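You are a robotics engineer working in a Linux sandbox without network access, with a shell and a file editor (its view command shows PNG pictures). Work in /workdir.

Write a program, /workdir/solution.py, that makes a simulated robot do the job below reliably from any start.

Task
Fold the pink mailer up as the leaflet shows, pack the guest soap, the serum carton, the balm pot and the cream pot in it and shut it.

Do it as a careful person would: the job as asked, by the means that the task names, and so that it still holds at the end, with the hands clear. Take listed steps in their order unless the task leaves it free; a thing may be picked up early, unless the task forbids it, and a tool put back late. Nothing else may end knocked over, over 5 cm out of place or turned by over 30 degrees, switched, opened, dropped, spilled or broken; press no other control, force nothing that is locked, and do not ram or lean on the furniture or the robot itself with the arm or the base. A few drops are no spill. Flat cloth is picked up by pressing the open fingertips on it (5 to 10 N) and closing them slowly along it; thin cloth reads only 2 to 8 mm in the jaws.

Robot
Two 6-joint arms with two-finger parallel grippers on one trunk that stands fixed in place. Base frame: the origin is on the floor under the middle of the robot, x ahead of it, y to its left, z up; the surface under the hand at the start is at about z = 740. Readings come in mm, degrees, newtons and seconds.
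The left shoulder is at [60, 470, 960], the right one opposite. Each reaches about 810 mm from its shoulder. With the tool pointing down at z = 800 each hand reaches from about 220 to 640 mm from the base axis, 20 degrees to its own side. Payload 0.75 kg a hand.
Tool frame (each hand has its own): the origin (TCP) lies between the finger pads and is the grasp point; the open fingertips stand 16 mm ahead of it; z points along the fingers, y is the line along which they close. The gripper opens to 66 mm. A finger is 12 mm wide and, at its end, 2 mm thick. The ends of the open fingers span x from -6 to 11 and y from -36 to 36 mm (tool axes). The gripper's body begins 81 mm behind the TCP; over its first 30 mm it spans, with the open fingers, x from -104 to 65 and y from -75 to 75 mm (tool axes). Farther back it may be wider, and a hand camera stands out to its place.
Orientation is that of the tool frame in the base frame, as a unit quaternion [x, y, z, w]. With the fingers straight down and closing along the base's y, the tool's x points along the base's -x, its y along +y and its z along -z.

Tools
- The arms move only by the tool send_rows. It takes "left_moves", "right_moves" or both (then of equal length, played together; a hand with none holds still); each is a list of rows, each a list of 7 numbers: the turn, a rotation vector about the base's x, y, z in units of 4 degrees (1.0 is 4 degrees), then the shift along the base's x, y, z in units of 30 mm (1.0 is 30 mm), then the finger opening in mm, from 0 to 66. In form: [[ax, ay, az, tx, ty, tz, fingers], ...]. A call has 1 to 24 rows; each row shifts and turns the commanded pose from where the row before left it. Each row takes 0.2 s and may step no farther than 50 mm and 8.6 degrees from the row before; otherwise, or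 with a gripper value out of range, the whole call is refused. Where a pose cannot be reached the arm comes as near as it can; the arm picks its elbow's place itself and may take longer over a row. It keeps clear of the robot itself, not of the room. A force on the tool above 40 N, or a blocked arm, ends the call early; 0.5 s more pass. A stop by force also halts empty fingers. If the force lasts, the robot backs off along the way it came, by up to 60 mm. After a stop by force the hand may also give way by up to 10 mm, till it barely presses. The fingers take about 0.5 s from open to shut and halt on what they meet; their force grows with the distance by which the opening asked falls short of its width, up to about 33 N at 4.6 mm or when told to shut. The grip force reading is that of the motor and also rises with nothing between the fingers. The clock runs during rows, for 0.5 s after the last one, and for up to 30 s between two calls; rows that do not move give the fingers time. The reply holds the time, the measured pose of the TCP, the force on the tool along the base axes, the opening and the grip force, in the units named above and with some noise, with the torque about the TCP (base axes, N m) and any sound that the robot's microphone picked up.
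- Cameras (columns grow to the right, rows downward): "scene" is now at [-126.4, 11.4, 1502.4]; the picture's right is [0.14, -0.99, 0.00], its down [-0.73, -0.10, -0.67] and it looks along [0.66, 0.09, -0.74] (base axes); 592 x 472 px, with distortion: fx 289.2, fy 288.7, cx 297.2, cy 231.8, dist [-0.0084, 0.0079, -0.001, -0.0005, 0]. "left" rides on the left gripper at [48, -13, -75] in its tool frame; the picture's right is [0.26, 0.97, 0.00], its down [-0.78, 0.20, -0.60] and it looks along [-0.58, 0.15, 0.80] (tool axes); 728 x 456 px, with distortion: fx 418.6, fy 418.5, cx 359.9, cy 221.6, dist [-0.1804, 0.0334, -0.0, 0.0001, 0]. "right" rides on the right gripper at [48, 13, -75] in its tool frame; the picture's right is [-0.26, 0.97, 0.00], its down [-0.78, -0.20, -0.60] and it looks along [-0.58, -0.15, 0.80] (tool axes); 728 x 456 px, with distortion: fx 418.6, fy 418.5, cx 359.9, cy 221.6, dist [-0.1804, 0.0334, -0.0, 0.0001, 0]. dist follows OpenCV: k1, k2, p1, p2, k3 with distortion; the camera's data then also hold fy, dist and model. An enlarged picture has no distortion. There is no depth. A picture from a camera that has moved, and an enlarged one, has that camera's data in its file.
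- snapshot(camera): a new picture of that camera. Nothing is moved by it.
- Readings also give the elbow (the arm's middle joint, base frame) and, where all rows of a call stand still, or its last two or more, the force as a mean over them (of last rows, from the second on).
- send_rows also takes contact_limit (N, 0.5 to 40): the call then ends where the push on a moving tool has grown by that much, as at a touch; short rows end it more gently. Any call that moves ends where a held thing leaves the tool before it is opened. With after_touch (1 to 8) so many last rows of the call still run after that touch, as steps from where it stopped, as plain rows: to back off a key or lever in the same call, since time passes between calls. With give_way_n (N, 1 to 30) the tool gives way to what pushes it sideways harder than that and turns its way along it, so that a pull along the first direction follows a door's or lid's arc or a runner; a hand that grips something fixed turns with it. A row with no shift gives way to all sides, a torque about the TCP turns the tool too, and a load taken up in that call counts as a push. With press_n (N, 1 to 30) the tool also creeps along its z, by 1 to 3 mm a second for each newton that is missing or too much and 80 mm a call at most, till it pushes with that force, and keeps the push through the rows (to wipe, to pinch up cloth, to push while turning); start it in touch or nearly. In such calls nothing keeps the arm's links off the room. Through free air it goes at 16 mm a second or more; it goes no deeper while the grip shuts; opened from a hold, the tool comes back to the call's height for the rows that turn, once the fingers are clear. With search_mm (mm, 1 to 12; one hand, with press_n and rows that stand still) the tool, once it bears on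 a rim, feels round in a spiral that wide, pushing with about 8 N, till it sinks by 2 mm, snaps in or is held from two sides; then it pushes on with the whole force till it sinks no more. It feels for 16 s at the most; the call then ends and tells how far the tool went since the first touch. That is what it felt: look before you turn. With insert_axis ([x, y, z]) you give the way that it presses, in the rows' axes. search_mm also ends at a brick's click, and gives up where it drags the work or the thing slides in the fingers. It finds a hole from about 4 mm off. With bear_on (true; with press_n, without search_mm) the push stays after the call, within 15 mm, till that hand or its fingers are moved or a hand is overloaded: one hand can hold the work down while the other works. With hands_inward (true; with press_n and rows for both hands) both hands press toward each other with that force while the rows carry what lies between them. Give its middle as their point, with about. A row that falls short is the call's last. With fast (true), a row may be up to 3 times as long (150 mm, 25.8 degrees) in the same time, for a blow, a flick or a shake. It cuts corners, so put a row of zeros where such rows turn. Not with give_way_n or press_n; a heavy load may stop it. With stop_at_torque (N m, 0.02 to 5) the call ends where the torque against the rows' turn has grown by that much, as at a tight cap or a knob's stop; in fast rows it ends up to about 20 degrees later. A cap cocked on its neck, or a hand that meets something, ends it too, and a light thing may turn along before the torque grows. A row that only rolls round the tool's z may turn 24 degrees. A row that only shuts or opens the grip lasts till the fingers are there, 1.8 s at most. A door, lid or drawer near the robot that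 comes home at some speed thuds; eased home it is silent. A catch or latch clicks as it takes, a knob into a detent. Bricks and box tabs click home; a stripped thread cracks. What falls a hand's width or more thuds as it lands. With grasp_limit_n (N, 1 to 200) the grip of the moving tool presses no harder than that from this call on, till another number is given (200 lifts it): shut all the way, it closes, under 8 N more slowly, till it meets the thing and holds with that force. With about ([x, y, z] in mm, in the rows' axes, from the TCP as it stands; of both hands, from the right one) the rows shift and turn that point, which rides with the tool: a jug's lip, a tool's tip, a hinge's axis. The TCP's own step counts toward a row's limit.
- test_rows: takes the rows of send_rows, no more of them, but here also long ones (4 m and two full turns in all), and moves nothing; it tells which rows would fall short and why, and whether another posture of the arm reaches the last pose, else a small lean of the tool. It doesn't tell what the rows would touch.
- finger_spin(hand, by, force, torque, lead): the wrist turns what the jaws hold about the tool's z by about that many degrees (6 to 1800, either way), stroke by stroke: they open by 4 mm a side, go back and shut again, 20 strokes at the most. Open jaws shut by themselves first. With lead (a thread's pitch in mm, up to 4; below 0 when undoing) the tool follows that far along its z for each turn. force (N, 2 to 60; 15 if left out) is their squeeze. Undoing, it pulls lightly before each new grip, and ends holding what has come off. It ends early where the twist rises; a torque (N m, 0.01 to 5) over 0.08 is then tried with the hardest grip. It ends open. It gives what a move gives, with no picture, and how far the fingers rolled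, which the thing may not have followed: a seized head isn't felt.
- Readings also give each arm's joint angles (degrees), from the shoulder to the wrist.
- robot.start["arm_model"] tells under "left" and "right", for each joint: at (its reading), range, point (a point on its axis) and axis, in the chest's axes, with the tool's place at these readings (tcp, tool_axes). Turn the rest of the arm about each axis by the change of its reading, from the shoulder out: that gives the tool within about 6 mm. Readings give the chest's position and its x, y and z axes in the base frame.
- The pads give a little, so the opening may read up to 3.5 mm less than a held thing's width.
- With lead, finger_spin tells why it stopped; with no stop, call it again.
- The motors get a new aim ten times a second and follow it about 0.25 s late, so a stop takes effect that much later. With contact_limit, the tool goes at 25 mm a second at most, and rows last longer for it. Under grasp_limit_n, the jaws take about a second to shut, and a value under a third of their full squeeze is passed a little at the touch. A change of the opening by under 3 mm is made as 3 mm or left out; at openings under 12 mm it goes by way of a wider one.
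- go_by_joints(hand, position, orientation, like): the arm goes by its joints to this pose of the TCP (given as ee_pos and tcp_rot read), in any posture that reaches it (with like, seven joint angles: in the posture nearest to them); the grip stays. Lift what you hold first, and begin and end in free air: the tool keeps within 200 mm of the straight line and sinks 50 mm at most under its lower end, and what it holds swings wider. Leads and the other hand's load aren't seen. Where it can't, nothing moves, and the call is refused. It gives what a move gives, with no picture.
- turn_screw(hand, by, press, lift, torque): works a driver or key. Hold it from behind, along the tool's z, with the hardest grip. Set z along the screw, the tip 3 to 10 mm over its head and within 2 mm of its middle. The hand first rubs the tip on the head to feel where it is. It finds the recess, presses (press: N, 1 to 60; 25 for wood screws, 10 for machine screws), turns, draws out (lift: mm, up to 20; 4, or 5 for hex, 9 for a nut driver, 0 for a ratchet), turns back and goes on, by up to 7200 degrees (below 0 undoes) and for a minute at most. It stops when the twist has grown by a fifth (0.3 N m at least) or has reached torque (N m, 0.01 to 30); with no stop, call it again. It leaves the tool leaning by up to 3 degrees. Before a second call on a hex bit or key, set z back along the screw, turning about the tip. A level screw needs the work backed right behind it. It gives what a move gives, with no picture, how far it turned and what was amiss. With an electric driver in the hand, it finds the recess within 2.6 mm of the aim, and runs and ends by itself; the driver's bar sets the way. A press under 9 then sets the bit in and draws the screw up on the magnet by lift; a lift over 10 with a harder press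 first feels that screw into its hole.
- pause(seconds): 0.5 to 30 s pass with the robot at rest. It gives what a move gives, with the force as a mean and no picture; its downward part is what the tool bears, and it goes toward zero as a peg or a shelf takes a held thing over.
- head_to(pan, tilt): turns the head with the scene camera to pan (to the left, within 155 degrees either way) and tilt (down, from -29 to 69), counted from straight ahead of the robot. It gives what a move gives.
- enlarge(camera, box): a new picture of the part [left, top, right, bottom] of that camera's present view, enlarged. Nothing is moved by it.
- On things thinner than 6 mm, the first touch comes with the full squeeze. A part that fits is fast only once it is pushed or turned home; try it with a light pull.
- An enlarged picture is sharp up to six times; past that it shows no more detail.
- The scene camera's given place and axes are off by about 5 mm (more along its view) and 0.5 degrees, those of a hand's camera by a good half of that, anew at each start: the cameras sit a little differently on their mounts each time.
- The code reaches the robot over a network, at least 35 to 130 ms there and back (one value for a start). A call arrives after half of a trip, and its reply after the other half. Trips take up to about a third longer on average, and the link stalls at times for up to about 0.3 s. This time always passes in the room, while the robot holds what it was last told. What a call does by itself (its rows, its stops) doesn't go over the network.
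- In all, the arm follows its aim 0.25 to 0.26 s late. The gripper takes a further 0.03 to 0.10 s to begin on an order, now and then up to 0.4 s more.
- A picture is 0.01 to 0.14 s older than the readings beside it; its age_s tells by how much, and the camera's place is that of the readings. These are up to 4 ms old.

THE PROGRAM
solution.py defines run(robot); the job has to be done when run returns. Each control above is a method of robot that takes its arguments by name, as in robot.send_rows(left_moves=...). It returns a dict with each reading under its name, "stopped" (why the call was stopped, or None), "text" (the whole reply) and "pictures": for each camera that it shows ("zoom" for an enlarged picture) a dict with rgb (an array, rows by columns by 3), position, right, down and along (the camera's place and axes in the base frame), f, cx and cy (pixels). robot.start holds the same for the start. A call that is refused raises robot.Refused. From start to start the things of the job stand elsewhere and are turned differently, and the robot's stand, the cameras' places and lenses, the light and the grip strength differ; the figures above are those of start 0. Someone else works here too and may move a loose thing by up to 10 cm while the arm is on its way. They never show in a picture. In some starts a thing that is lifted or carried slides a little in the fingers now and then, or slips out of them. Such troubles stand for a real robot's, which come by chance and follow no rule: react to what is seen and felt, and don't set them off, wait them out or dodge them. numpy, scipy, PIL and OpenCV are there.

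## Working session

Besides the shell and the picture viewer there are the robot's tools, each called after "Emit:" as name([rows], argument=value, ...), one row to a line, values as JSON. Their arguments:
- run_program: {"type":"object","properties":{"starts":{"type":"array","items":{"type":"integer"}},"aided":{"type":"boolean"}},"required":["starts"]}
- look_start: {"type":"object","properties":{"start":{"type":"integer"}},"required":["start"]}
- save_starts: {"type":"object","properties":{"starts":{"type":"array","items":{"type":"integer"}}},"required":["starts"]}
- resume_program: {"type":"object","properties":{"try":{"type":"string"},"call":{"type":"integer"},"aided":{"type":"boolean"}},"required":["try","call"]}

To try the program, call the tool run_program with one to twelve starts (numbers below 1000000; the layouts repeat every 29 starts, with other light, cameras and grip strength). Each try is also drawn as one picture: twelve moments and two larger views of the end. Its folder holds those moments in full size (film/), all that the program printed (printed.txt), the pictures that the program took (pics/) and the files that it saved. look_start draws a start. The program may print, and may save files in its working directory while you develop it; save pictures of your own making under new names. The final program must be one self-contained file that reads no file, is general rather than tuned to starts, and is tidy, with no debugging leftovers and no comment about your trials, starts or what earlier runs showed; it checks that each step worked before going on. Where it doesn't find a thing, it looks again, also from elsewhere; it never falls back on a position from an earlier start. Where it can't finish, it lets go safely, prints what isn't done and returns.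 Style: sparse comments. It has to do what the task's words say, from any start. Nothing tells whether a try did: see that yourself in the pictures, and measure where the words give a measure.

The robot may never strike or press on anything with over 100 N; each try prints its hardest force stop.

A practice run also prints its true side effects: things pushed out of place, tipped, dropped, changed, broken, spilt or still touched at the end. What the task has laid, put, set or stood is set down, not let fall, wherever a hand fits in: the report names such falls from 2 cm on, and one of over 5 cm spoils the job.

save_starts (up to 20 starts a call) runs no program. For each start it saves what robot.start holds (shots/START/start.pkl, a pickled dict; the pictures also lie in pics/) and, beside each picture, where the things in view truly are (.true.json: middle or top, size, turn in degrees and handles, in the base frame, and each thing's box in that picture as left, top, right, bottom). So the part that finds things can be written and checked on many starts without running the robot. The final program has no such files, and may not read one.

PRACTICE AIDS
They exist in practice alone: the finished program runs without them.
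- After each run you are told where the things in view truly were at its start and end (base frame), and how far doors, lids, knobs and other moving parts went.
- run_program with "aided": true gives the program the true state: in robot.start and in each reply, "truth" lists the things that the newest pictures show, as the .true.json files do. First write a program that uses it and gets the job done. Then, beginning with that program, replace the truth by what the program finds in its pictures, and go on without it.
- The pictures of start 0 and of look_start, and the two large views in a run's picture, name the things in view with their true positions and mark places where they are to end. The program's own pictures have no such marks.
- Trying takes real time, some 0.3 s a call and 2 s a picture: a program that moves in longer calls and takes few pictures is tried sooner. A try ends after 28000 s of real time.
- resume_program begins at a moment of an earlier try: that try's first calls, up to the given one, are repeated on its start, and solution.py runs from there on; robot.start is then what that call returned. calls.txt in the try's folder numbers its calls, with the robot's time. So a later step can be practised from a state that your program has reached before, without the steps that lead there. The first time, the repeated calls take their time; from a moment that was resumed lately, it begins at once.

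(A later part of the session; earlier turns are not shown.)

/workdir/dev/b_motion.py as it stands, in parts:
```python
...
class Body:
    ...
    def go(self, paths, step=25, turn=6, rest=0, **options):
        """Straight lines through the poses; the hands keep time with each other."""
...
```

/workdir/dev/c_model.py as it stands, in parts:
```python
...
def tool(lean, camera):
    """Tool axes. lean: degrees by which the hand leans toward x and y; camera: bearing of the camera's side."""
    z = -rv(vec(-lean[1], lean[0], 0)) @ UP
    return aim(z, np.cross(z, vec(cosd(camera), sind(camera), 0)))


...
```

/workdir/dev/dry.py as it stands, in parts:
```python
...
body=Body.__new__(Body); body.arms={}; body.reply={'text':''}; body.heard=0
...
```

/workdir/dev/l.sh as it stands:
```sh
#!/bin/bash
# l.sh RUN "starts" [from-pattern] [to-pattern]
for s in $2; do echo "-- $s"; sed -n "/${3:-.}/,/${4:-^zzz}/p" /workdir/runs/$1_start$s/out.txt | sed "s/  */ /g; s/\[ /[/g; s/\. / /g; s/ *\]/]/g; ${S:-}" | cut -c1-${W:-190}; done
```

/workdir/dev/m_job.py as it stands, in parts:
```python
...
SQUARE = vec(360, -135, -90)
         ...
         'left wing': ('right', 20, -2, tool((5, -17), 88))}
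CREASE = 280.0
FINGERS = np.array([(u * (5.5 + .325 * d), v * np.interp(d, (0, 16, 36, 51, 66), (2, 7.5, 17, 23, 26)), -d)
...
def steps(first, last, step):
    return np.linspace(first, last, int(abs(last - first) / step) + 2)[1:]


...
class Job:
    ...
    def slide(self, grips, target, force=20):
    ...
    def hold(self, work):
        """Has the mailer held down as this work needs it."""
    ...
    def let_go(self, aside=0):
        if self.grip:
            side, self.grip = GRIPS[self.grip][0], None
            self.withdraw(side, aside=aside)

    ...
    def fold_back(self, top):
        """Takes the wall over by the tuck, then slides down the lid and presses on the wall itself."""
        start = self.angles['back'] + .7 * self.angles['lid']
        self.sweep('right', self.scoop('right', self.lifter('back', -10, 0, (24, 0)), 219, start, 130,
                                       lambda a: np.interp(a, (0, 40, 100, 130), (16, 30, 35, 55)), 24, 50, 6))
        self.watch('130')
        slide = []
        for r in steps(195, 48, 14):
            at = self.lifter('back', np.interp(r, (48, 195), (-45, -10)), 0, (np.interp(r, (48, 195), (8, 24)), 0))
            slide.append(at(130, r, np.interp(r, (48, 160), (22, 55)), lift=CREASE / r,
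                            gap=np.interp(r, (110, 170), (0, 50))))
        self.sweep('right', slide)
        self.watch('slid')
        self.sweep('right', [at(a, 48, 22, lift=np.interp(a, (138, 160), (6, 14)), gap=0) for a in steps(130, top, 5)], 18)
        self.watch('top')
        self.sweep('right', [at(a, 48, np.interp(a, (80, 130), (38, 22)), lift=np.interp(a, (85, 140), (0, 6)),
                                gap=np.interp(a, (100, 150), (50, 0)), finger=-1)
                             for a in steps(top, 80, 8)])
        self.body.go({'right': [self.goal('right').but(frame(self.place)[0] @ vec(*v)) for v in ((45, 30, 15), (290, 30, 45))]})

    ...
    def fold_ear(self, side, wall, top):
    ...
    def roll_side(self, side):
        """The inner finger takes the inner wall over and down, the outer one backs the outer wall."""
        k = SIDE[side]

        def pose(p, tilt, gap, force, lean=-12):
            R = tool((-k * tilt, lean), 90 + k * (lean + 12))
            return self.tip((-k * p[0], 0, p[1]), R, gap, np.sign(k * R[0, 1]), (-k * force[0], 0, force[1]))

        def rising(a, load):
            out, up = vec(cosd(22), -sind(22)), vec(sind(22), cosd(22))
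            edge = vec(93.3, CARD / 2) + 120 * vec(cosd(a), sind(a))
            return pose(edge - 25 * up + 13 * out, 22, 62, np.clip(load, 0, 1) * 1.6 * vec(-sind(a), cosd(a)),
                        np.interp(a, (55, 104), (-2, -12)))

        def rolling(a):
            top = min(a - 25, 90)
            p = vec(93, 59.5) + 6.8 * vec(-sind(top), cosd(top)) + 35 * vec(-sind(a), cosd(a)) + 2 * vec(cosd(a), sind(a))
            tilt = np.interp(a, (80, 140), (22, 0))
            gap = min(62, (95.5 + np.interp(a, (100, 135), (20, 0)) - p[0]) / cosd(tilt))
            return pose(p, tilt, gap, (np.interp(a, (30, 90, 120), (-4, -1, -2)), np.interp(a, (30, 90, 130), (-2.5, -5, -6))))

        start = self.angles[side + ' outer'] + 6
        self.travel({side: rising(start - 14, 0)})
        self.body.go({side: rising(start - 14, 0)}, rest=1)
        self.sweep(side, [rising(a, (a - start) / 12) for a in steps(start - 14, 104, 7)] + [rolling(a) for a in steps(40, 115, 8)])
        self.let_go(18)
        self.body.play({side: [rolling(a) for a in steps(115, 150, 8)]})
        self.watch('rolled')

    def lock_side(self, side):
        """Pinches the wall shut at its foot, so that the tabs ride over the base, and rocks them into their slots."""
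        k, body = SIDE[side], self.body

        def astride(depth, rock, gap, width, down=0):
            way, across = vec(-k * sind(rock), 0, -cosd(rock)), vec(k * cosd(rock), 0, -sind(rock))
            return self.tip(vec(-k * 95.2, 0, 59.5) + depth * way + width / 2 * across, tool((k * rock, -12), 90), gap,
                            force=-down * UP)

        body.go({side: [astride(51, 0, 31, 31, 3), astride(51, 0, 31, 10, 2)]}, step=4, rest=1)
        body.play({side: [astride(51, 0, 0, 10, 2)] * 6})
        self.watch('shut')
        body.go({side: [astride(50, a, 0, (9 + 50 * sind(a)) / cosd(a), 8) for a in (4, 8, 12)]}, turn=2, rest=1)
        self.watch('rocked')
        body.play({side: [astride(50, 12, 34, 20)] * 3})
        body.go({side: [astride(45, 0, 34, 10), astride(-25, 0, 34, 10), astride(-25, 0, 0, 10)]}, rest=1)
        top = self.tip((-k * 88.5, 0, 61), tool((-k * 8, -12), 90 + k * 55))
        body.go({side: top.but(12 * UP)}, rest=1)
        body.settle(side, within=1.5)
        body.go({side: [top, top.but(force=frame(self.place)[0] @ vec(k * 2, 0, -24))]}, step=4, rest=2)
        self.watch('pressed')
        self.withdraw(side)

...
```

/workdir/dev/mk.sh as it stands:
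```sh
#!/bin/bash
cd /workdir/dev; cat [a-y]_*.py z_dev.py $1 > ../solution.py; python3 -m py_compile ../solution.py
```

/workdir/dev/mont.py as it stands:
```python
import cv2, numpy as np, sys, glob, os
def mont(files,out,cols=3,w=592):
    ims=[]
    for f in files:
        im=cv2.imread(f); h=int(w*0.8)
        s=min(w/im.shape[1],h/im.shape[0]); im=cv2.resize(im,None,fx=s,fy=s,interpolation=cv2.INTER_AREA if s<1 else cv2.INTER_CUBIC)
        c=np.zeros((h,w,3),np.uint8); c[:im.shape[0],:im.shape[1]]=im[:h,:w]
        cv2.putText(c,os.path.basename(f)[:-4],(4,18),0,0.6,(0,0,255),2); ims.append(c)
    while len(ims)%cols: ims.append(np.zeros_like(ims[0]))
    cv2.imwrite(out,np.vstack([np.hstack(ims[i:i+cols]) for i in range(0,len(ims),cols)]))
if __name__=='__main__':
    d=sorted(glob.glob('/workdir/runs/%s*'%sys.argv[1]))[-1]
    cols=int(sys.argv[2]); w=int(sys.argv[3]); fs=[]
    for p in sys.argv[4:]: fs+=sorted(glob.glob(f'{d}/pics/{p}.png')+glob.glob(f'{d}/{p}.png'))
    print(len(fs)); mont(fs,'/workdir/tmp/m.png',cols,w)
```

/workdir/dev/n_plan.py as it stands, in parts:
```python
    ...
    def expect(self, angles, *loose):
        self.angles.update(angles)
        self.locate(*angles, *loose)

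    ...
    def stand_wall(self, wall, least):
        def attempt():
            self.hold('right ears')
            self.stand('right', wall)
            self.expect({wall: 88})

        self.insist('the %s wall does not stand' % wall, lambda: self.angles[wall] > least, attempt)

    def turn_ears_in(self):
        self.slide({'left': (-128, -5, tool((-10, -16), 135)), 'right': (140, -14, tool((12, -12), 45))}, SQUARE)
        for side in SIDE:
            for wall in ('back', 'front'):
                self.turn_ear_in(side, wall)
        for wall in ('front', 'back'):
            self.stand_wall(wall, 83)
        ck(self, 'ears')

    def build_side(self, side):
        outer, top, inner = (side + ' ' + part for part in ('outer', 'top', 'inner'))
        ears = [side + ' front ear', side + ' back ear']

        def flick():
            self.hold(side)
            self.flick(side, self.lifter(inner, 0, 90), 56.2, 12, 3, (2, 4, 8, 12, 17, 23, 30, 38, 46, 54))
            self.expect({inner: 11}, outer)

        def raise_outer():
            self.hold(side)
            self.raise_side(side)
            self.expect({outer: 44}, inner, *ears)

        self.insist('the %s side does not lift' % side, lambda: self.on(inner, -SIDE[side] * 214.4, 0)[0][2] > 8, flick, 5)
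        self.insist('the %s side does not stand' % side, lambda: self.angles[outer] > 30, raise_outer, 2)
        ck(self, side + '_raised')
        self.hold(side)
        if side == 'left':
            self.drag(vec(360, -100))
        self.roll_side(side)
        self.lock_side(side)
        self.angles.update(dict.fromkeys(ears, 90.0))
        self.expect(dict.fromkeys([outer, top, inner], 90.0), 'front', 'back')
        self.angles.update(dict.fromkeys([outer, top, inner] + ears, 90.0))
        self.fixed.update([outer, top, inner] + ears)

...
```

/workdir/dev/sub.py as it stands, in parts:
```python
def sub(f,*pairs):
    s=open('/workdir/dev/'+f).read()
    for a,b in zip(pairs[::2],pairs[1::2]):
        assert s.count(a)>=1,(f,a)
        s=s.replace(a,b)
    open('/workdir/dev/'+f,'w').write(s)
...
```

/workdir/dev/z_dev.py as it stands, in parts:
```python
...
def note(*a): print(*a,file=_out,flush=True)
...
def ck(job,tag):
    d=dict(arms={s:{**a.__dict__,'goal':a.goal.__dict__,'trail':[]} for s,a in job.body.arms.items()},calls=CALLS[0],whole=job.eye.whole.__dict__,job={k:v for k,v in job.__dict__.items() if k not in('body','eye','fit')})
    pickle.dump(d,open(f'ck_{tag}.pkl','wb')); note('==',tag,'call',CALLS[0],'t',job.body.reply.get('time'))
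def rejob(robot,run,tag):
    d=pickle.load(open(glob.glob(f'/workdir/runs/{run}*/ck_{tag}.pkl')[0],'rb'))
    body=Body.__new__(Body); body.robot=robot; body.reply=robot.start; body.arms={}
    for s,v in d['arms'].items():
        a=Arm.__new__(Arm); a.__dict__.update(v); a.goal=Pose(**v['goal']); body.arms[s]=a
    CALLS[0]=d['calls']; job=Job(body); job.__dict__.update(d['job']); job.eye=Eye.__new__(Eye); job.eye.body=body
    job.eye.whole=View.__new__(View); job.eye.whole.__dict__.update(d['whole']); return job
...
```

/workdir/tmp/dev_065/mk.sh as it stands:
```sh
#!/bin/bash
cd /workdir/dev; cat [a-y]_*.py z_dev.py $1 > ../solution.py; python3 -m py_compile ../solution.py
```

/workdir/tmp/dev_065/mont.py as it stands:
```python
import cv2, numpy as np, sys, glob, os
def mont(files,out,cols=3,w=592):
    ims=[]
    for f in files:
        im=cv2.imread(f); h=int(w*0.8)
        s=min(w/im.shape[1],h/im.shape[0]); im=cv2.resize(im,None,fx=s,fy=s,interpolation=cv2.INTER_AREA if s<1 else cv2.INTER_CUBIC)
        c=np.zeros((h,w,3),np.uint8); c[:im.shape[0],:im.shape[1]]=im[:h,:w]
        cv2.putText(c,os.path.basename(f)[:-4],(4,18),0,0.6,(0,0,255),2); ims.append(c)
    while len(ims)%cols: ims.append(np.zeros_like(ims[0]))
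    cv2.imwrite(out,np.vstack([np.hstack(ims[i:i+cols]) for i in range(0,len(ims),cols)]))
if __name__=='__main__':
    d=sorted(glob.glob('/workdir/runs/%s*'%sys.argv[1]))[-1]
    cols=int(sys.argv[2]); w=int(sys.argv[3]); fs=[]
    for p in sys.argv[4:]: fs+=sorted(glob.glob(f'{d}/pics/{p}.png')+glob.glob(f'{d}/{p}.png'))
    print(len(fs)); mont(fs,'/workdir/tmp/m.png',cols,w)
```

```bash
cd /workdir/dev && python3 - <<'E'
from sub import *
sub('n_plan.py',"(140, -14, tool((12, -12), 45))","ON_RIGHT_SIDE",
 "            self.stand_wall(wall, 83)\n","            self.stand_wall(wall, 81)\n",
 "        self.roll_side(side)\n","        self.roll_side(side)\n        ck(self, side + '_rolled')\n")
sub('m_job.py',"steps(130, top, 5)], 18)","steps(130, top, 5)], 26)","CREASE = 280.0","ON_RIGHT_SIDE = (125, -5, tool((-8, -8), 62))\nCREASE = 280.0",
 "        self.let_go(18)\n","        self.watch('115')\n        self.let_go(18)\n        self.watch('alone')\n",
 "        body.go({side: [astride(45, 0, 34, 10), astride(-25, 0, 34, 10), astride(-25, 0, 0, 10)]}, rest=1)\n",
 "        self.watch('open')\n        body.go({side: [astride(45, 0, 34, 10), astride(-25, 0, 34, 10)]})\n        self.watch('up')\n        body.go({side: astride(-25, 0, 0, 10)}, rest=1)\n")
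sub('e2.py',"    try:","    WATCH.extend(['roll_side','lock_side'])\n    try:")
E
export OMP_NUM_THREADS=1; python3 dry.py 'job.raise_walls(); job.turn_ears_in(); job.build_sides(); job.turn_wings_in()' 9 | grep -v "right ears\|lock_side"; ./mk.sh e2.py
```

```text
fold_front front | hands=8@fold_front
fold_back back | r.rail/lid=-1@fold_back rslack=4@fold_back r.rail/tuck=5@fold_back l.d405/left wing=8@fold_back
attempt left | l.f-/left back ear=5@enter
attempt left | l.f-/left front ear=5@enter hands=9@fold_ear
hold/flick left | l.rail/left front ear=5@withdraw
raise_outer left | hands=9@raise_side
attempt right | l.cube/lid=9@fold_wing
attempt left wing | r.motor/right wing=9@fold_wing
```

Emit:
run_program(starts=[0,5,26], aided=true)

```text
start 0: the program ran to its end; ended at 309 s after 158 calls; force stops 0; side effects: gift box is still touched; picture: runs/069_start0/film.png
truly, at the start (base frame, mm): pink mailer middle [331.0, -65.0, 741.0], turned -112.0 degrees; guest soap middle [237.0, 336.0, 758.0], turned -89.0 degrees; pink mailer inside top [334.0, -66.0, 743.0], turned -112.0 degrees; serum carton middle [330.0, 244.0, 759.0], turned -98.0 degrees; balm pot middle [234.0, 243.0, 757.0], turned -83.0 degrees; cream pot middle [333.0, 334.0, 759.0], turned -105.0 degrees; sample board middle [282.0, 289.0, 744.0], turned -93.0 degrees; pink mailer front wall middle [251.0, -33.0, 741.0], turned to 0.0 degrees (shut 90.0, open 0.0); mailer leaflet middle [586.0, 305.0, 873.0], turned -83.0 degrees; pink mailer left front ear middle [295.0, 73.0, 741.0], turned to -0.0 degrees (shut 90.0, open 0.0); pink mailer left outer wall middle [376.0, 49.0, 741.0], turned to -0.0 degrees (shut 90.0, open 0.0); pink mailer right front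 ear middle [210.0, -141.0, 741.0], turned to -0.0 degrees (shut 90.0, open 0.0); pink mailer left wall top middle [388.0, 79.0, 741.0], turned to 0.0 degrees (shut 90.0, open 0.0); pink mailer back wall middle [410.0, -97.0, 741.0], turned to -0.0 degrees (shut 90.0, open 0.0); pink mailer right outer wall middle [285.0, -179.0, 741.0], turned to -0.0 degrees (shut 90.0, open 0.0); pink mailer left back ear middle [451.0, 11.0, 741.0], turned to 0.0 degrees (shut 90.0, open 0.0)
truly, at the end (base frame, mm): pink mailer middle [346.0, -138.0, 741.0], turned -84.0 degrees; guest soap middle [237.0, 336.0, 758.0], turned -89.0 degrees; pink mailer inside top [350.0, -138.0, 743.0], turned -84.0 degrees; serum carton middle [330.0, 244.0, 759.0], turned -98.0 degrees; balm pot middle [234.0, 243.0, 757.0], turned -83.0 degrees; cream pot middle [333.0, 334.0, 759.0], turned -105.0 degrees; pink mailer left back ear middle [382.0, -20.0, 769.0], turned to 20.6 degrees (shut 90.0, open 0.0); pink mailer back wall middle [403.0, -132.0, 771.0], turned to 89.0 degrees (shut 90.0, open 0.0); pink mailer left wall top middle [330.0, 16.0, 742.0], turned to 0.3 degrees (shut 90.0, open 0.0); pink mailer left outer wall middle [333.0, -16.0, 741.0], turned to -0.0 degrees (shut 90.0, open 0.0); pink mailer front wall middle [285.0, -144.0, 770.0], turned to 79.6 degrees (shut 90.0, open 0.0); pink mailer left inner wall middle [327.0, 48.0, 742.0], turned to 0.0 degrees (shut 90.0, open 0.0); pink mailer right outer wall middle [359.0, -260.0, 742.0], turned to 0.0 degrees (shut 90.0, open 0.0); pink mailer left lid wing middle [394.0, -29.0, 855.0], turned to -0.7 degrees (shut 90.0, open 0.0); pink mailer right back ear middle [426.0, -242.0, 769.0], turned to -28.4 degrees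 (shut 90.0, open 0.0); pink mailer right front ear middle [283.0, -256.0, 766.0], turned to -32.9 degrees (shut 90.0, open 0.0)
truly, parts that move: pink mailer front wall turns from 90 (shut) to 0 (open) degrees: 0 at the start, 0 to 159.3 on the way, 79.6 at the end; pink mailer left front ear turns from 90 (shut) to 0 (open) degrees: -0 at the start, -72 to -0 on the way, -32.9 at the end; pink mailer left outer wall turns from 90 (shut) to 0 (open) degrees: -0 at the start, -0 to 0.2 on the way, -0 at the end; pink mailer right front ear turns from 90 (shut) to 0 (open) degrees: -0 at the start, -72 to -0 on the way, -32.9 at the end; pink mailer left wall top turns from 90 (shut) to 0 (open) degrees: 0 at the start, 0 to 0.4 on the way, 0.3 at the end; pink mailer back wall turns from 90 (shut) to 0 (open) degrees: -0 at the start, -0 to 156.5 on the way, 89 at the end; pink mailer right outer wall turns from 90 (shut) to 0 (open) degrees: -0 at the start, -0 to 0.2 on the way, 0 at the end; pink mailer left back ear turns from 90 (shut) to 0 (open) degrees: 0 at the start, -53.8 to 52.6 on the way, 20.6 at the end

start 5: the program ran to its end; ended at 687 s after 385 calls; force stops 0; side effects: none; picture: runs/069_start5/film.png
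truly, at the start (base frame, mm): pink mailer middle [420.0, -138.0, 741.0], turned -128.0 degrees; guest soap middle [429.0, 227.0, 758.0], turned 4.0 degrees; pink mailer inside top [423.0, -140.0, 743.0], turned -128.0 degrees; serum carton middle [516.0, 325.0, 759.0], turned -5.0 degrees; balm pot middle [522.0, 229.0, 757.0], turned 10.0 degrees; cream pot middle [426.0, 323.0, 759.0], turned -12.0 degrees; pink mailer front wall middle [353.0, -86.0, 741.0], turned to 0.0 degrees (shut 90.0, open 0.0); pink mailer back wall middle [488.0, -190.0, 741.0], turned to -0.0 degrees (shut 90.0, open 0.0); pink mailer left front ear middle [424.0, 4.0, 741.0], turned to -0.0 degrees (shut 90.0, open 0.0); pink mailer left outer wall middle [495.0, -41.0, 741.0], turned to -0.0 degrees (shut 90.0, open 0.0); pink mailer right front ear middle [283.0, -178.0, 741.0], turned to -0.0 degrees (shut 90.0, open 0.0); pink mailer right outer wall middle [345.0, -235.0, 741.0], turned to -0.0 degrees (shut 90.0, open 0.0); pink mailer left wall top middle [515.0, -15.0, 741.0], turned to 0.0 degrees (shut 90.0, open 0.0); pink mailer left back ear middle [557.0, -98.0, 741.0], turned to 0.0 degrees (shut 90.0, open 0.0); pink mailer right wall top middle [326.0, -261.0, 741.0], turned to 0.0 degrees (shut 90.0, open 0.0); pink mailer right back ear middle [417.0, -280.0, 741.0], turned to 0.0 degrees (shut 90.0, open 0.0)
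truly, at the end (base frame, mm): pink mailer middle [350.0, -21.0, 741.0], turned -108.0 degrees; guest soap middle [429.0, 227.0, 758.0], turned 4.0 degrees; pink mailer inside top [353.0, -22.0, 743.0], turned -108.0 degrees; serum carton middle [516.0, 325.0, 759.0], turned -5.0 degrees; balm pot middle [522.0, 229.0, 757.0], turned 10.0 degrees; cream pot middle [426.0, 323.0, 759.0], turned -12.0 degrees; pink mailer left lid wing middle [411.0, 43.0, 856.0], turned to 94.8 degrees (shut 90.0, open 0.0); pink mailer left wall top middle [378.0, 65.0, 800.0], turned to 90.2 degrees (shut 90.0, open 0.0); pink mailer right wall top middle [322.0, -107.0, 800.0], turned to 89.6 degrees (shut 90.0, open 0.0); pink mailer right lid wing middle [361.0, -109.0, 856.0], turned to 94.5 degrees (shut 90.0, open 0.0); pink mailer left back ear middle [408.0, 54.0, 770.0], turned to 89.5 degrees (shut 90.0, open 0.0); pink mailer right front ear middle [291.0, -97.0, 769.0], turned to 89.5 degrees (shut 90.0, open 0.0); pink mailer right outer wall middle [321.0, -110.0, 771.0], turned to 89.5 degrees (shut 90.0, open 0.0); pink mailer left outer wall middle [379.0, 68.0, 771.0], turned to 89.5 degrees (shut 90.0, open 0.0); pink mailer left inner wall middle [377.0, 61.0, 771.0], turned to 89.1 degrees (shut 90.0, open 0.0); pink mailer right inner wall middle [323.0, -103.0, 771.0], turned to 89.7 degrees (shut 90.0, open 0.0)
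truly, parts that move: pink mailer front wall turns from 90 (shut) to 0 (open) degrees: 0 at the start, 0 to 159 on the way, 89.5 at the end; pink mailer back wall turns from 90 (shut) to 0 (open) degrees: -0 at the start, -0 to 156.3 on the way, 89.1 at the end; pink mailer left front ear turns from 90 (shut) to 0 (open) degrees: -0 at the start, -71.3 to 172 on the way, 89.5 at the end; pink mailer left outer wall turns from 90 (shut) to 0 (open) degrees: -0 at the start, -0 to 90.5 on the way, 89.5 at the end; pink mailer right front ear turns from 90 (shut) to 0 (open) degrees: -0 at the start, -71.3 to 157.9 on the way, 89.5 at the end; pink mailer right outer wall turns from 90 (shut) to 0 (open) degrees: -0 at the start, -0 to 90.5 on the way, 89.5 at the end; pink mailer left wall top turns from 90 (shut) to 0 (open) degrees: 0 at the start, 0 to 98.1 on the way, 90.2 at the end; pink mailer left back ear turns from 90 (shut) to 0 (open) degrees: 0 at the start, -52.5 to 172 on the way, 89.5 at the end

start 26: the program ran to its end; ended at 506 s after 274 calls; force stops 1, the hardest at 40 N; side effects: none; picture: runs/069_start26/film.png
truly, at the start (base frame, mm): pink mailer middle [401.0, -234.0, 741.0], turned -93.0 degrees; guest soap middle [536.0, 275.0, 758.0], turned 180.0 degrees; pink mailer inside top [405.0, -234.0, 743.0], turned -93.0 degrees; serum carton middle [442.0, 183.0, 759.0], turned 171.0 degrees; balm pot middle [443.0, 279.0, 757.0], turned -174.0 degrees; cream pot middle [532.0, 179.0, 759.0], turned 164.0 degrees; sample board middle [487.0, 230.0, 744.0], turned 176.0 degrees; pink mailer left front ear middle [324.0, -114.0, 741.0], turned to -0.0 degrees (shut 90.0, open 0.0); pink mailer front wall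 middle [316.0, -229.0, 741.0], turned to 0.0 degrees (shut 90.0, open 0.0); pink mailer left outer wall middle [409.0, -111.0, 741.0], turned to -0.0 degrees (shut 90.0, open 0.0); pink mailer left wall top middle [411.0, -79.0, 741.0], turned to 0.0 degrees (shut 90.0, open 0.0); pink mailer left inner wall middle [412.0, -47.0, 741.0], turned to 0.0 degrees (shut 90.0, open 0.0); pink mailer left back ear middle [492.0, -124.0, 741.0], turned to 0.0 degrees (shut 90.0, open 0.0); pink mailer back wall middle [487.0, -239.0, 741.0], turned to -0.0 degrees (shut 90.0, open 0.0); pink mailer right front ear middle [311.0, -343.0, 741.0], turned to -0.0 degrees (shut 90.0, open 0.0); pink mailer right outer wall middle [394.0, -356.0, 741.0], turned to -0.0 degrees (shut 90.0, open 0.0)
truly, at the end (base frame, mm): pink mailer middle [454.0, -191.0, 741.0], turned -56.0 degrees; guest soap middle [536.0, 275.0, 758.0], turned 180.0 degrees; pink mailer inside top [458.0, -189.0, 743.0], turned -56.0 degrees; serum carton middle [442.0, 183.0, 759.0], turned 171.0 degrees; balm pot middle [443.0, 279.0, 757.0], turned -174.0 degrees; cream pot middle [532.0, 179.0, 759.0], turned 164.0 degrees; pink mailer left wall top middle [378.0, -77.0, 782.0], turned to 51.5 degrees (shut 90.0, open 0.0); pink mailer left inner wall middle [381.0, -82.0, 813.0], turned to 11.6 degrees (shut 90.0, open 0.0); pink mailer left outer wall middle [390.0, -95.0, 760.0], turned to 40.1 degrees (shut 90.0, open 0.0); pink mailer left back ear middle [432.0, -96.0, 771.0], turned to 87.1 degrees (shut 90.0, open 0.0); pink mailer left front ear middle [376.0, -133.0, 770.0], turned to 86.7 degrees (shut 90.0, open 0.0); pink mailer left lid wing middle [452.0, -68.0, 855.0], turned to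 0.0 degrees (shut 90.0, open 0.0); pink mailer front wall middle [406.0, -223.0, 770.0], turned to 88.0 degrees (shut 90.0, open 0.0); pink mailer right front ear middle [479.0, -287.0, 770.0], turned to 81.4 degrees (shut 90.0, open 0.0); pink mailer back wall middle [503.0, -158.0, 771.0], turned to 85.0 degrees (shut 90.0, open 0.0); pink mailer lid middle [509.0, -154.0, 854.0], turned to 0.1 degrees (shut 90.0, open 0.0)
truly, parts that move: pink mailer left front ear turns from 90 (shut) to 0 (open) degrees: -0 at the start, -70.8 to 172 on the way, 86.7 at the end; pink mailer front wall turns from 90 (shut) to 0 (open) degrees: 0 at the start, 0 to 159 on the way, 88 at the end; pink mailer left outer wall turns from 90 (shut) to 0 (open) degrees: -0 at the start, -0 to 90.4 on the way, 40.1 at the end; pink mailer left wall top turns from 90 (shut) to 0 (open) degrees: 0 at the start, 0 to 91.6 on the way, 51.5 at the end; pink mailer left inner wall turns from 90 (shut) to 0 (open) degrees: 0 at the start, 0 to 29 on the way, 11.6 at the end; pink mailer left back ear turns from 90 (shut) to 0 (open) degrees: 0 at the start, -49.2 to 169.9 on the way, 87.1 at the end; pink mailer back wall turns from 90 (shut) to 0 (open) degrees: -0 at the start, -0 to 155.2 on the way, 85 at the end; pink mailer right front ear turns from 90 (shut) to 0 (open) degrees: -0 at the start, -70.8 to 158 on the way, 81.4 at the end
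```

```bash
cd /workdir/dev && ./l.sh 069 "0" "fold_back top"; ./l.sh 069 26 "fold_back top" | grep "back top\|bk=\|fr=" | head -3;  ./l.sh 069 26 "== ears"; W=230 ./l.sh 069 5 "left_raised"
```

```text
-- 0
 fold_back top l:m[-1 2 0]F[3 0 15]g0 r:m[-4 -12 6]F[-6 9 23]g0
124 expect [373 -112 -122] e[2.4 2 0] 376-5 fr=80/80 bk=88 lid=1 LbkE=-28/-28 RbkE=-28/-28 l:m[0 -1 0]F[0 2 22]g0
== walls call 124 t 242.4
138 slide [358 -135 -91] e[2.5 1.7 -0.1] 398-3 
 found 0.5
146 hold [358 -135 -91] e[2.6 1.3 -0.1] 298-3 r:m[-2 1 0]F[-2 2 20]g0
 fold_ear top l:m[-23 32 -2]F[-13 -2 3]g0 r:m[5 3 0]F[4 2 26]g0
155 expect [349 -136 -84] e[2.6 1.3 -0.2] 307-3 bk=88/89 LbkE=23/21 r:m[-2 -3 0]F[0 -6 22]g0
FAILED the left arm cannot reach [351 -46 788.]
 fold_back top l:m[0 1 0]F[2 -2 16]g0 r:m[-7 -12 7]F[-3 9 25]g0
143 expect [377 -108 -124] e[0.3 1.6 0] 356-8 fr=80/80 bk=87/88 lid=1 LbkE=-25/-25 RbkE=-25/-25 l:m[1 0 0]F[1 2 19]g0
175 expect [359 -136 -91] e[0.5 1.4 0] 308-2 bk=76/77 LbkE=88/87 r:m[0 1 0]F[-1 0 18]g0
-- 26
== ears call 232 t 438.7
 found 0.2
241 hold [358 -137 -91] e[0.5 1.4 -0.1] 263-5 r:m[0 -1 0]F[-4 5 20]g0
 flick hooked l:m[6 -3 2]F[-12 -2 0]g64 r:m[0 -2 0]F[8 1 12]g0
251 expect [356 -147 -90] e[0.6 1.4 -0.2] 292-4 Louter=-0 Linner=10/5 r:m[0 -3 0]F[-4 1 15]g0
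 raise_side pass1 l:m[-1 -2 1]F[-6 -2 0]g51 r:m[0 -3 0]F[5 -2 22]g0
259 expect [356 -147 -90] e[0.4 1.6 -0.1] 270-4 LfrE=91 LbkE=88 Louter=44 Ltop=0/6 Linner=14/7 r:m[0 -2 0]F[-1 -3 23]g0
== left_raised call 259 t 481.2
261 drag [358 -105 -90] e[0.3 1.8 -0.1] 242-2 Linner=14/7 r:m[5 -5 0]F[4 -5 23]g0
 265 roll_side 115 Ltop=88 Linner=29 Louter=89 l:m[-1 2 0]F[-2 0 3]g55 r:m[10 0 0]F[8 -3 24]g0
 268 roll_side alone Linner=23 Ltop=86 Louter=61 LbkE=84 l:m[19 -12 19]F[0 -3 15]g55
 270 roll_side rolled Linner=22 Ltop=88 Louter=66 LbkE=98 l:m[22 -9 29]F[4 -2 16]g30
== left_rolled call 270 t 498.5
 273 lock_side shut Linner=19 Ltop=91 LfrE=87 Louter=64 LbkE=95 l:m[29 -4 51]F[3 -3 26]g0
274 >> stopped in row 10 (left hand): the force on the tool passed its limit at 40 N (the readings are from after the stop); the commanded pose is now the measured one
FAILED stopped in row 10 (left hand): the force on the tool passed its limit at 40 N (the readings are from after the stop); the commanded pose is now the measured one
-- 5
== left_raised call 255 t 485.6
257 drag [357 -103 -92] e[2.6 1.4 -0.2] 266-2 Linner=15/7 r:m[3 -2 0]F[2 -5 23]g0
 261 roll_side 115 Ltop=95 Linner=21 Louter=89 l:m[1 -3 -2]F[-3 -1 3]g54 r:m[2 -1 0]F[3 0 17]g0
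 264 roll_side alone Ltop=97 Linner=19 Louter=89 l:m[1 -4 -3]F[-1 0 2]g54
 266 roll_side rolled Ltop=98 Linner=49 Louter=89 l:m[2 -4 1]F[2 0 3]g28
== left_rolled call 266 t 502.8
 269 lock_side shut Louter=90 Linner=109 Ltop=71 l:m[-1 1 -2]F[4 1 0]g8
270 >> heard: click, click
 271 lock_side rocked Louter=90 Linner=100 Ltop=80 l:m[4 2 6]F[-7 -3 10]g10
 273 lock_side open Louter=90 Linner=99 Ltop=80 l:m[1 0 4]F[2 1 -1]g34
 275 lock_side up Ltop=80 Linner=99 Louter=90 
 279 lock_side pressed Ltop=91 Linner=90 Louter=90 bk=88 l:m[1 1 -1]F[3 3 26]g0
282 expect [361 -103 -92] e[2.5 1 -0.2] 318-3 fr=88 bk=88 Louter=88/90 Ltop=89/90~10 Linner=90/89~10 
== left call 282 t 524.1
294 slide [399 -4 -107] e[2.8 1.4 -0.1] 295-7 
== across call 294 t 543.3
 found -0.0
301 hold [399 -4 -107] e[2.4 1.3 -0.3] 231-5 l:m[-1 0 0]F[5 7 18]g0
 flick hooked l:m[1 -2 0]F[-7 2 12]g0 r:m[-5 -2 3]F[11 0 -1]g63
311 expect [400 6 -107] e[2.7 1.4 -0.3] 253-13 Router=0 Rinner=6/2 l:m[3 -3 0]F[4 3 18]g0
 raise_side pass1 l:m[2 -3 0]F[-3 -3 18]g0 r:m[1 0 0]F[6 -1 0]g50
318 expect [400 6 -107] e[2.4 1.3 -0.4] 225-14 RfrE=85 RbkE=83 Router=45 Rinner=13/4 l:m[2 -3 0]F[3 1 22]g0
== right_raised call 318 t 577.4
 322 roll_side 115 Rtop=93 Rinner=23 Router=87 RfrE=89 RbkE=89 l:m[2 -4 0]F[1 3 17]g0 r:m[1 0 0]F[2 0 3]g54
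 325 roll_side alone Rtop=94 Rinner=23 Router=87 RfrE=89 RbkE=89 r:m[1 -1 0]F[1 -1 3]g54
 327 roll_side rolled Rinner=51 Rtop=98 Router=89 RfrE=89 RbkE=89 r:m[0 -1 0]F[2 0 4]g27
== right_rolled call 327 t 591.9
 330 lock_side shut Router=90 Rinner=110 RfrE=90 Rtop=70 RbkE=90 r:m[1 0 0]F[-2 0 0]g8
331 >> heard: click, click
 332 lock_side rocked Router=90 Rinner=100 RfrE=90 RbkE=90 Rtop=80 r:m[-4 2 6]F[5 -2 12]g10
 334 lock_side open Router=90 Rinner=98 RfrE=90 Rtop=81 RbkE=90 r:m[-1 2 2]F[1 0 -1]g34
 336 lock_side up Rtop=81 Rinner=98 Router=90 RfrE=90 RbkE=90 
 341 lock_side pressed Rtop=90 Rinner=90 Router=90 RfrE=90 RbkE=90 r:m[0 0 0]F[-1 3 21]g0
344 expect [401 6 -106] e[2.3 1.3 -0] 254-16 fr=89 bk=89 Router=90/90 Rtop=90/90~10 Rinner=90/90~10 
== sides call 344 t 615.0
 found -0.0
351 hold [401 6 -106] e[2.2 1.1 -0.1] 193-15 l:m[-1 -1 0]F[2 3 20]g0
353 drag [352 -19 -108] e[2.4 1.3 -0.3] 180-5 l:m[2 -5 0]F[2 -1 14]g0
 fold_wing round l:m[1 -4 0]F[2 4 21]g0 r:m[2 9 0]F[4 -2 1]g23
 fold_wing flat l:m[1 -4 0]F[1 2 20]g0
362 expect [352 -19 -108] e[2.6 1.1 -0] 218-4 lid=-1/-1 Rwing=95/95 l:m[1 -4 0]F[2 0 16]g0
 found 0.8
373 hold [353 -20 -109] e[2.6 1.3 -0.4] 177-3 r:m[-2 -1 0]F[-5 2 18]g0
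 fold_wing round l:m[-1 5 1]F[-3 -4 1]g24 r:m[-2 -1 0]F[-2 5 16]g0
 fold_wing flat r:m[-2 -1 0]F[-1 4 17]g0
382 expect [352 -20 -109] e[2 1.2 -0.4] 172-4 lid=-1 Lwing=96/95 r:m[-2 -2 0]F[-4 0 16]g0
385 turn_wings_in [352 -20 -108] e[2 1 -0.1] 267-1 lid=0 Lwing=95/95 Rwing=95/94 
== wings call 385 t 686.8
```

```bash
cd /workdir/dev && python3 - <<'E'
from mont import *
R='/workdir/runs/'
mont(sorted(glob.glob(R+'069_start26/v/26[158]*.png'))+sorted(glob.glob(R+'069_start5/v/26[14]*.png'))+glob.glob(R+'069_start0/v/155*.png'),'/workdir/tmp/m.png',3,520)
E
```

```text
(no output)
```

View /workdir/tmp/m.png

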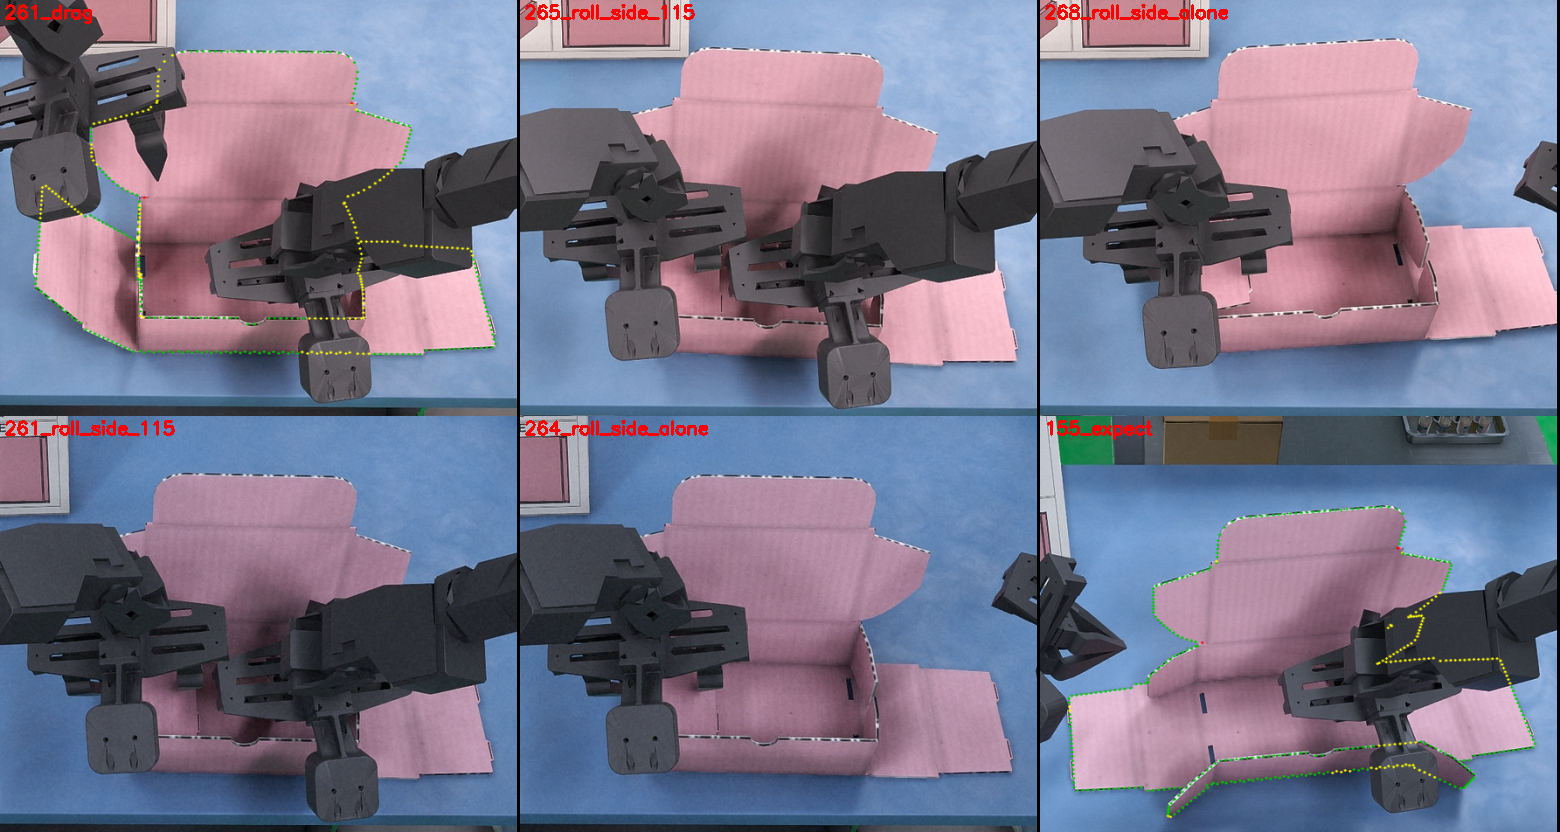

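```bash
cd /workdir/dev && cat > e3.py <<'E'
def run(robot):
    job=rejob(robot,'069_start0','walls'); WATCH.append('all')
    job.slide({'left': (-128, -5, tool((-10, -16), 135)), 'right': ON_RIGHT_SIDE}, SQUARE); job.hold('left'); ck(job,'held')
    sw=job.sweep
    def sweep(side,arc,firm=0):
        if not firm: return sw(side,arc)
        for i in range(0,len(arc),3):
            sw(side,arc[i:i+3]); job.watch('a%d'%i); note(job.body.arms[side].q)
    job.sweep=sweep
    job.fold_ear('left','back',163); job.expect({'left back ear':85,'back':70})
E
./mk.sh e3.py
```

```text
(no output)
```

Emit:
resume_program(try="069_start0", call=124, aided=true)

```text
start 0: the program ran to its end; ended at 311 s after 46 calls; force stops 0; side effects: gift box is still touched; picture: runs/070_start0/film.png
truly, at the start (base frame, mm): pink mailer middle [331.0, -65.0, 741.0], turned -112.0 degrees; guest soap middle [237.0, 336.0, 758.0], turned -89.0 degrees; pink mailer inside top [334.0, -66.0, 743.0], turned -112.0 degrees; serum carton middle [330.0, 244.0, 759.0], turned -98.0 degrees; balm pot middle [234.0, 243.0, 757.0], turned -83.0 degrees; cream pot middle [333.0, 334.0, 759.0], turned -105.0 degrees; sample board middle [282.0, 289.0, 744.0], turned -93.0 degrees; pink mailer front wall middle [251.0, -33.0, 741.0], turned to 0.0 degrees (shut 90.0, open 0.0); mailer leaflet middle [586.0, 305.0, 873.0], turned -83.0 degrees; pink mailer left front ear middle [295.0, 73.0, 741.0], turned to -0.0 degrees (shut 90.0, open 0.0); pink mailer left outer wall middle [376.0, 49.0, 741.0], turned to -0.0 degrees (shut 90.0, open 0.0); pink mailer right front ear middle [210.0, -141.0, 741.0], turned to -0.0 degrees (shut 90.0, open 0.0); pink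 mailer left wall top middle [388.0, 79.0, 741.0], turned to 0.0 degrees (shut 90.0, open 0.0); pink mailer back wall middle [410.0, -97.0, 741.0], turned to -0.0 degrees (shut 90.0, open 0.0); pink mailer right outer wall middle [285.0, -179.0, 741.0], turned to -0.0 degrees (shut 90.0, open 0.0); pink mailer left back ear middle [451.0, 11.0, 741.0], turned to 0.0 degrees (shut 90.0, open 0.0)
truly, at the end (base frame, mm): pink mailer middle [355.0, -137.0, 741.0], turned -91.0 degrees; guest soap middle [237.0, 336.0, 758.0], turned -89.0 degrees; pink mailer inside top [359.0, -137.0, 743.0], turned -91.0 degrees; serum carton middle [330.0, 244.0, 759.0], turned -98.0 degrees; balm pot middle [234.0, 243.0, 757.0], turned -83.0 degrees; cream pot middle [333.0, 334.0, 759.0], turned -105.0 degrees; pink mailer back wall middle [417.0, -137.0, 770.0], turned to 78.2 degrees (shut 90.0, open 0.0); pink mailer right outer wall middle [353.0, -259.0, 742.0], turned to 0.0 degrees (shut 90.0, open 0.0); pink mailer front wall middle [293.0, -136.0, 770.0], turned to 79.6 degrees (shut 90.0, open 0.0); pink mailer left inner wall middle [357.0, 50.0, 742.0], turned to 0.0 degrees (shut 90.0, open 0.0); pink mailer left wall top middle [356.0, 18.0, 742.0], turned to 0.3 degrees (shut 90.0, open 0.0); pink mailer left outer wall middle [356.0, -14.0, 741.0], turned to -0.0 degrees (shut 90.0, open 0.0); pink mailer left back ear middle [393.0, -48.0, 774.0], turned to 90.8 degrees (shut 90.0, open 0.0); pink mailer left lid wing middle [435.0, -34.0, 853.0], turned to 0.0 degrees (shut 90.0, open 0.0); pink mailer right front ear middle [279.0, -247.0, 766.0], turned to -32.9 degrees (shut 90.0, open 0.0); pink mailer right wall top middle [353.0, -292.0, 742.0], turned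 to 0.3 degrees (shut 90.0, open 0.0)
truly, parts that move: pink mailer front wall turns from 90 (shut) to 0 (open) degrees: 0 at the start, 0 to 159.3 on the way, 79.6 at the end; pink mailer left front ear turns from 90 (shut) to 0 (open) degrees: -0 at the start, -72 to -0 on the way, -32.9 at the end; pink mailer left outer wall turns from 90 (shut) to 0 (open) degrees: -0 at the start, -0 to 0.2 on the way, -0 at the end; pink mailer right front ear turns from 90 (shut) to 0 (open) degrees: -0 at the start, -72 to -0 on the way, -32.9 at the end; pink mailer left wall top turns from 90 (shut) to 0 (open) degrees: 0 at the start, 0 to 0.4 on the way, 0.3 at the end; pink mailer back wall turns from 90 (shut) to 0 (open) degrees: -0 at the start, -0 to 156.5 on the way, 78.2 at the end; pink mailer right outer wall turns from 90 (shut) to 0 (open) degrees: -0 at the start, -0 to 0.2 on the way, 0 at the end; pink mailer left back ear turns from 90 (shut) to 0 (open) degrees: 0 at the start, -53.8 to 172 on the way, 90.8 at the end
```

```bash
cd /workdir/dev && ./l.sh 070 0 held; python3 mont.py 070_start0 3 520 'v/*sweep_a[369].png' 'v/*sweep_a1*.png'
```

```text
-- 0
== held call 147 t 280.6
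 154 sweep a0 LbkE=-16 l:m[3 -2 2]F[2 2 -1]g0 r:m[1 0 0]F[-1 -3 18]g0
[-43.2 46 92.6 -111 27.5 -140.1]
 156 sweep a3 LbkE=17 bk=92 l:m[7 -6 3]F[2 2 -1]g0 r:m[1 0 0]F[2 -3 17]g0
[-46.1 42.4 100.5 -122.3 28.6 -129.5]
 158 sweep a6 LbkE=41 bk=94 l:m[2 -2 2]F[1 3 -1]g0 r:m[1 0 0]F[3 0 17]g0
[-49.4 41.1 103.7 -133.5 27.4 -121.9]
 160 sweep a9 LbkE=78 bk=92 l:m[2 -5 0]F[-3 -1 2]g0 r:m[1 0 0]F[2 -2 17]g0
[-53.5 41.8 102.5 -143.2 25.4 -116.8]
 162 sweep a12 LbkE=109 l:m[1 -2 1]F[-3 0 2]g0 r:m[1 0 0]F[1 3 16]g0
[-55.6 44.1 97 -147.6 22.1 -115.7]
 164 sweep a15 LbkE=146 bk=78 l:m[-1 3 0]F[-2 -3 1]g0 r:m[1 0 0]F[0 5 20]g0
[-55.9 47.1 90.8 -149.7 18.8 -116.1]
 166 sweep a18 LbkE=172 bk=78 l:m[-3 3 0]F[-3 -4 2]g0 r:m[1 0 0]F[-3 2 18]g0
[-55.4 49.1 87.4 -149.3 17.8 -116.9]
 167 fold_ear top LbkE=172 bk=78 l:m[-3 3 0]F[-3 -4 2]g0 r:m[1 0 0]F[-3 2 18]g0
170 expect [357 -135 -91] e[2.8 1.5 0] 315-1 bk=77/78 LbkE=92/91 r:m[1 0 0]F[1 -2 22]g0
0Traceback (most recent call last):
  File "/workdir/dev/mont.py", line 15, in <module>
    print(len(fs)); mont(fs,'/workdir/tmp/m.png',cols,w)
                    ~~~~^^^^^^^^^^^^^^^^^^^^^^^^^^^^^^^^
  File "/workdir/dev/mont.py", line 10, in mont
    cv2.imwrite(out,np.vstack([np.hstack(ims[i:i+cols]) for i in range(0,len(ims),cols)]))
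                    ~~~~~~~~~^^^^^^^^^^^^^^^^^^^^^^^^^^^^^^^^^^^^^^^^^^^^^^^^^^^^^^^^^^^^
    return _nx.concatenate(arrs, 0, dtype=dtype, casting=casting)
           ~~~~~~~~~~~~~~~^^^^^^^^^^^^^^^^^^^^^^^^^^^^^^^^^^^^^^^
ValueError: need at least one array to concatenate
```

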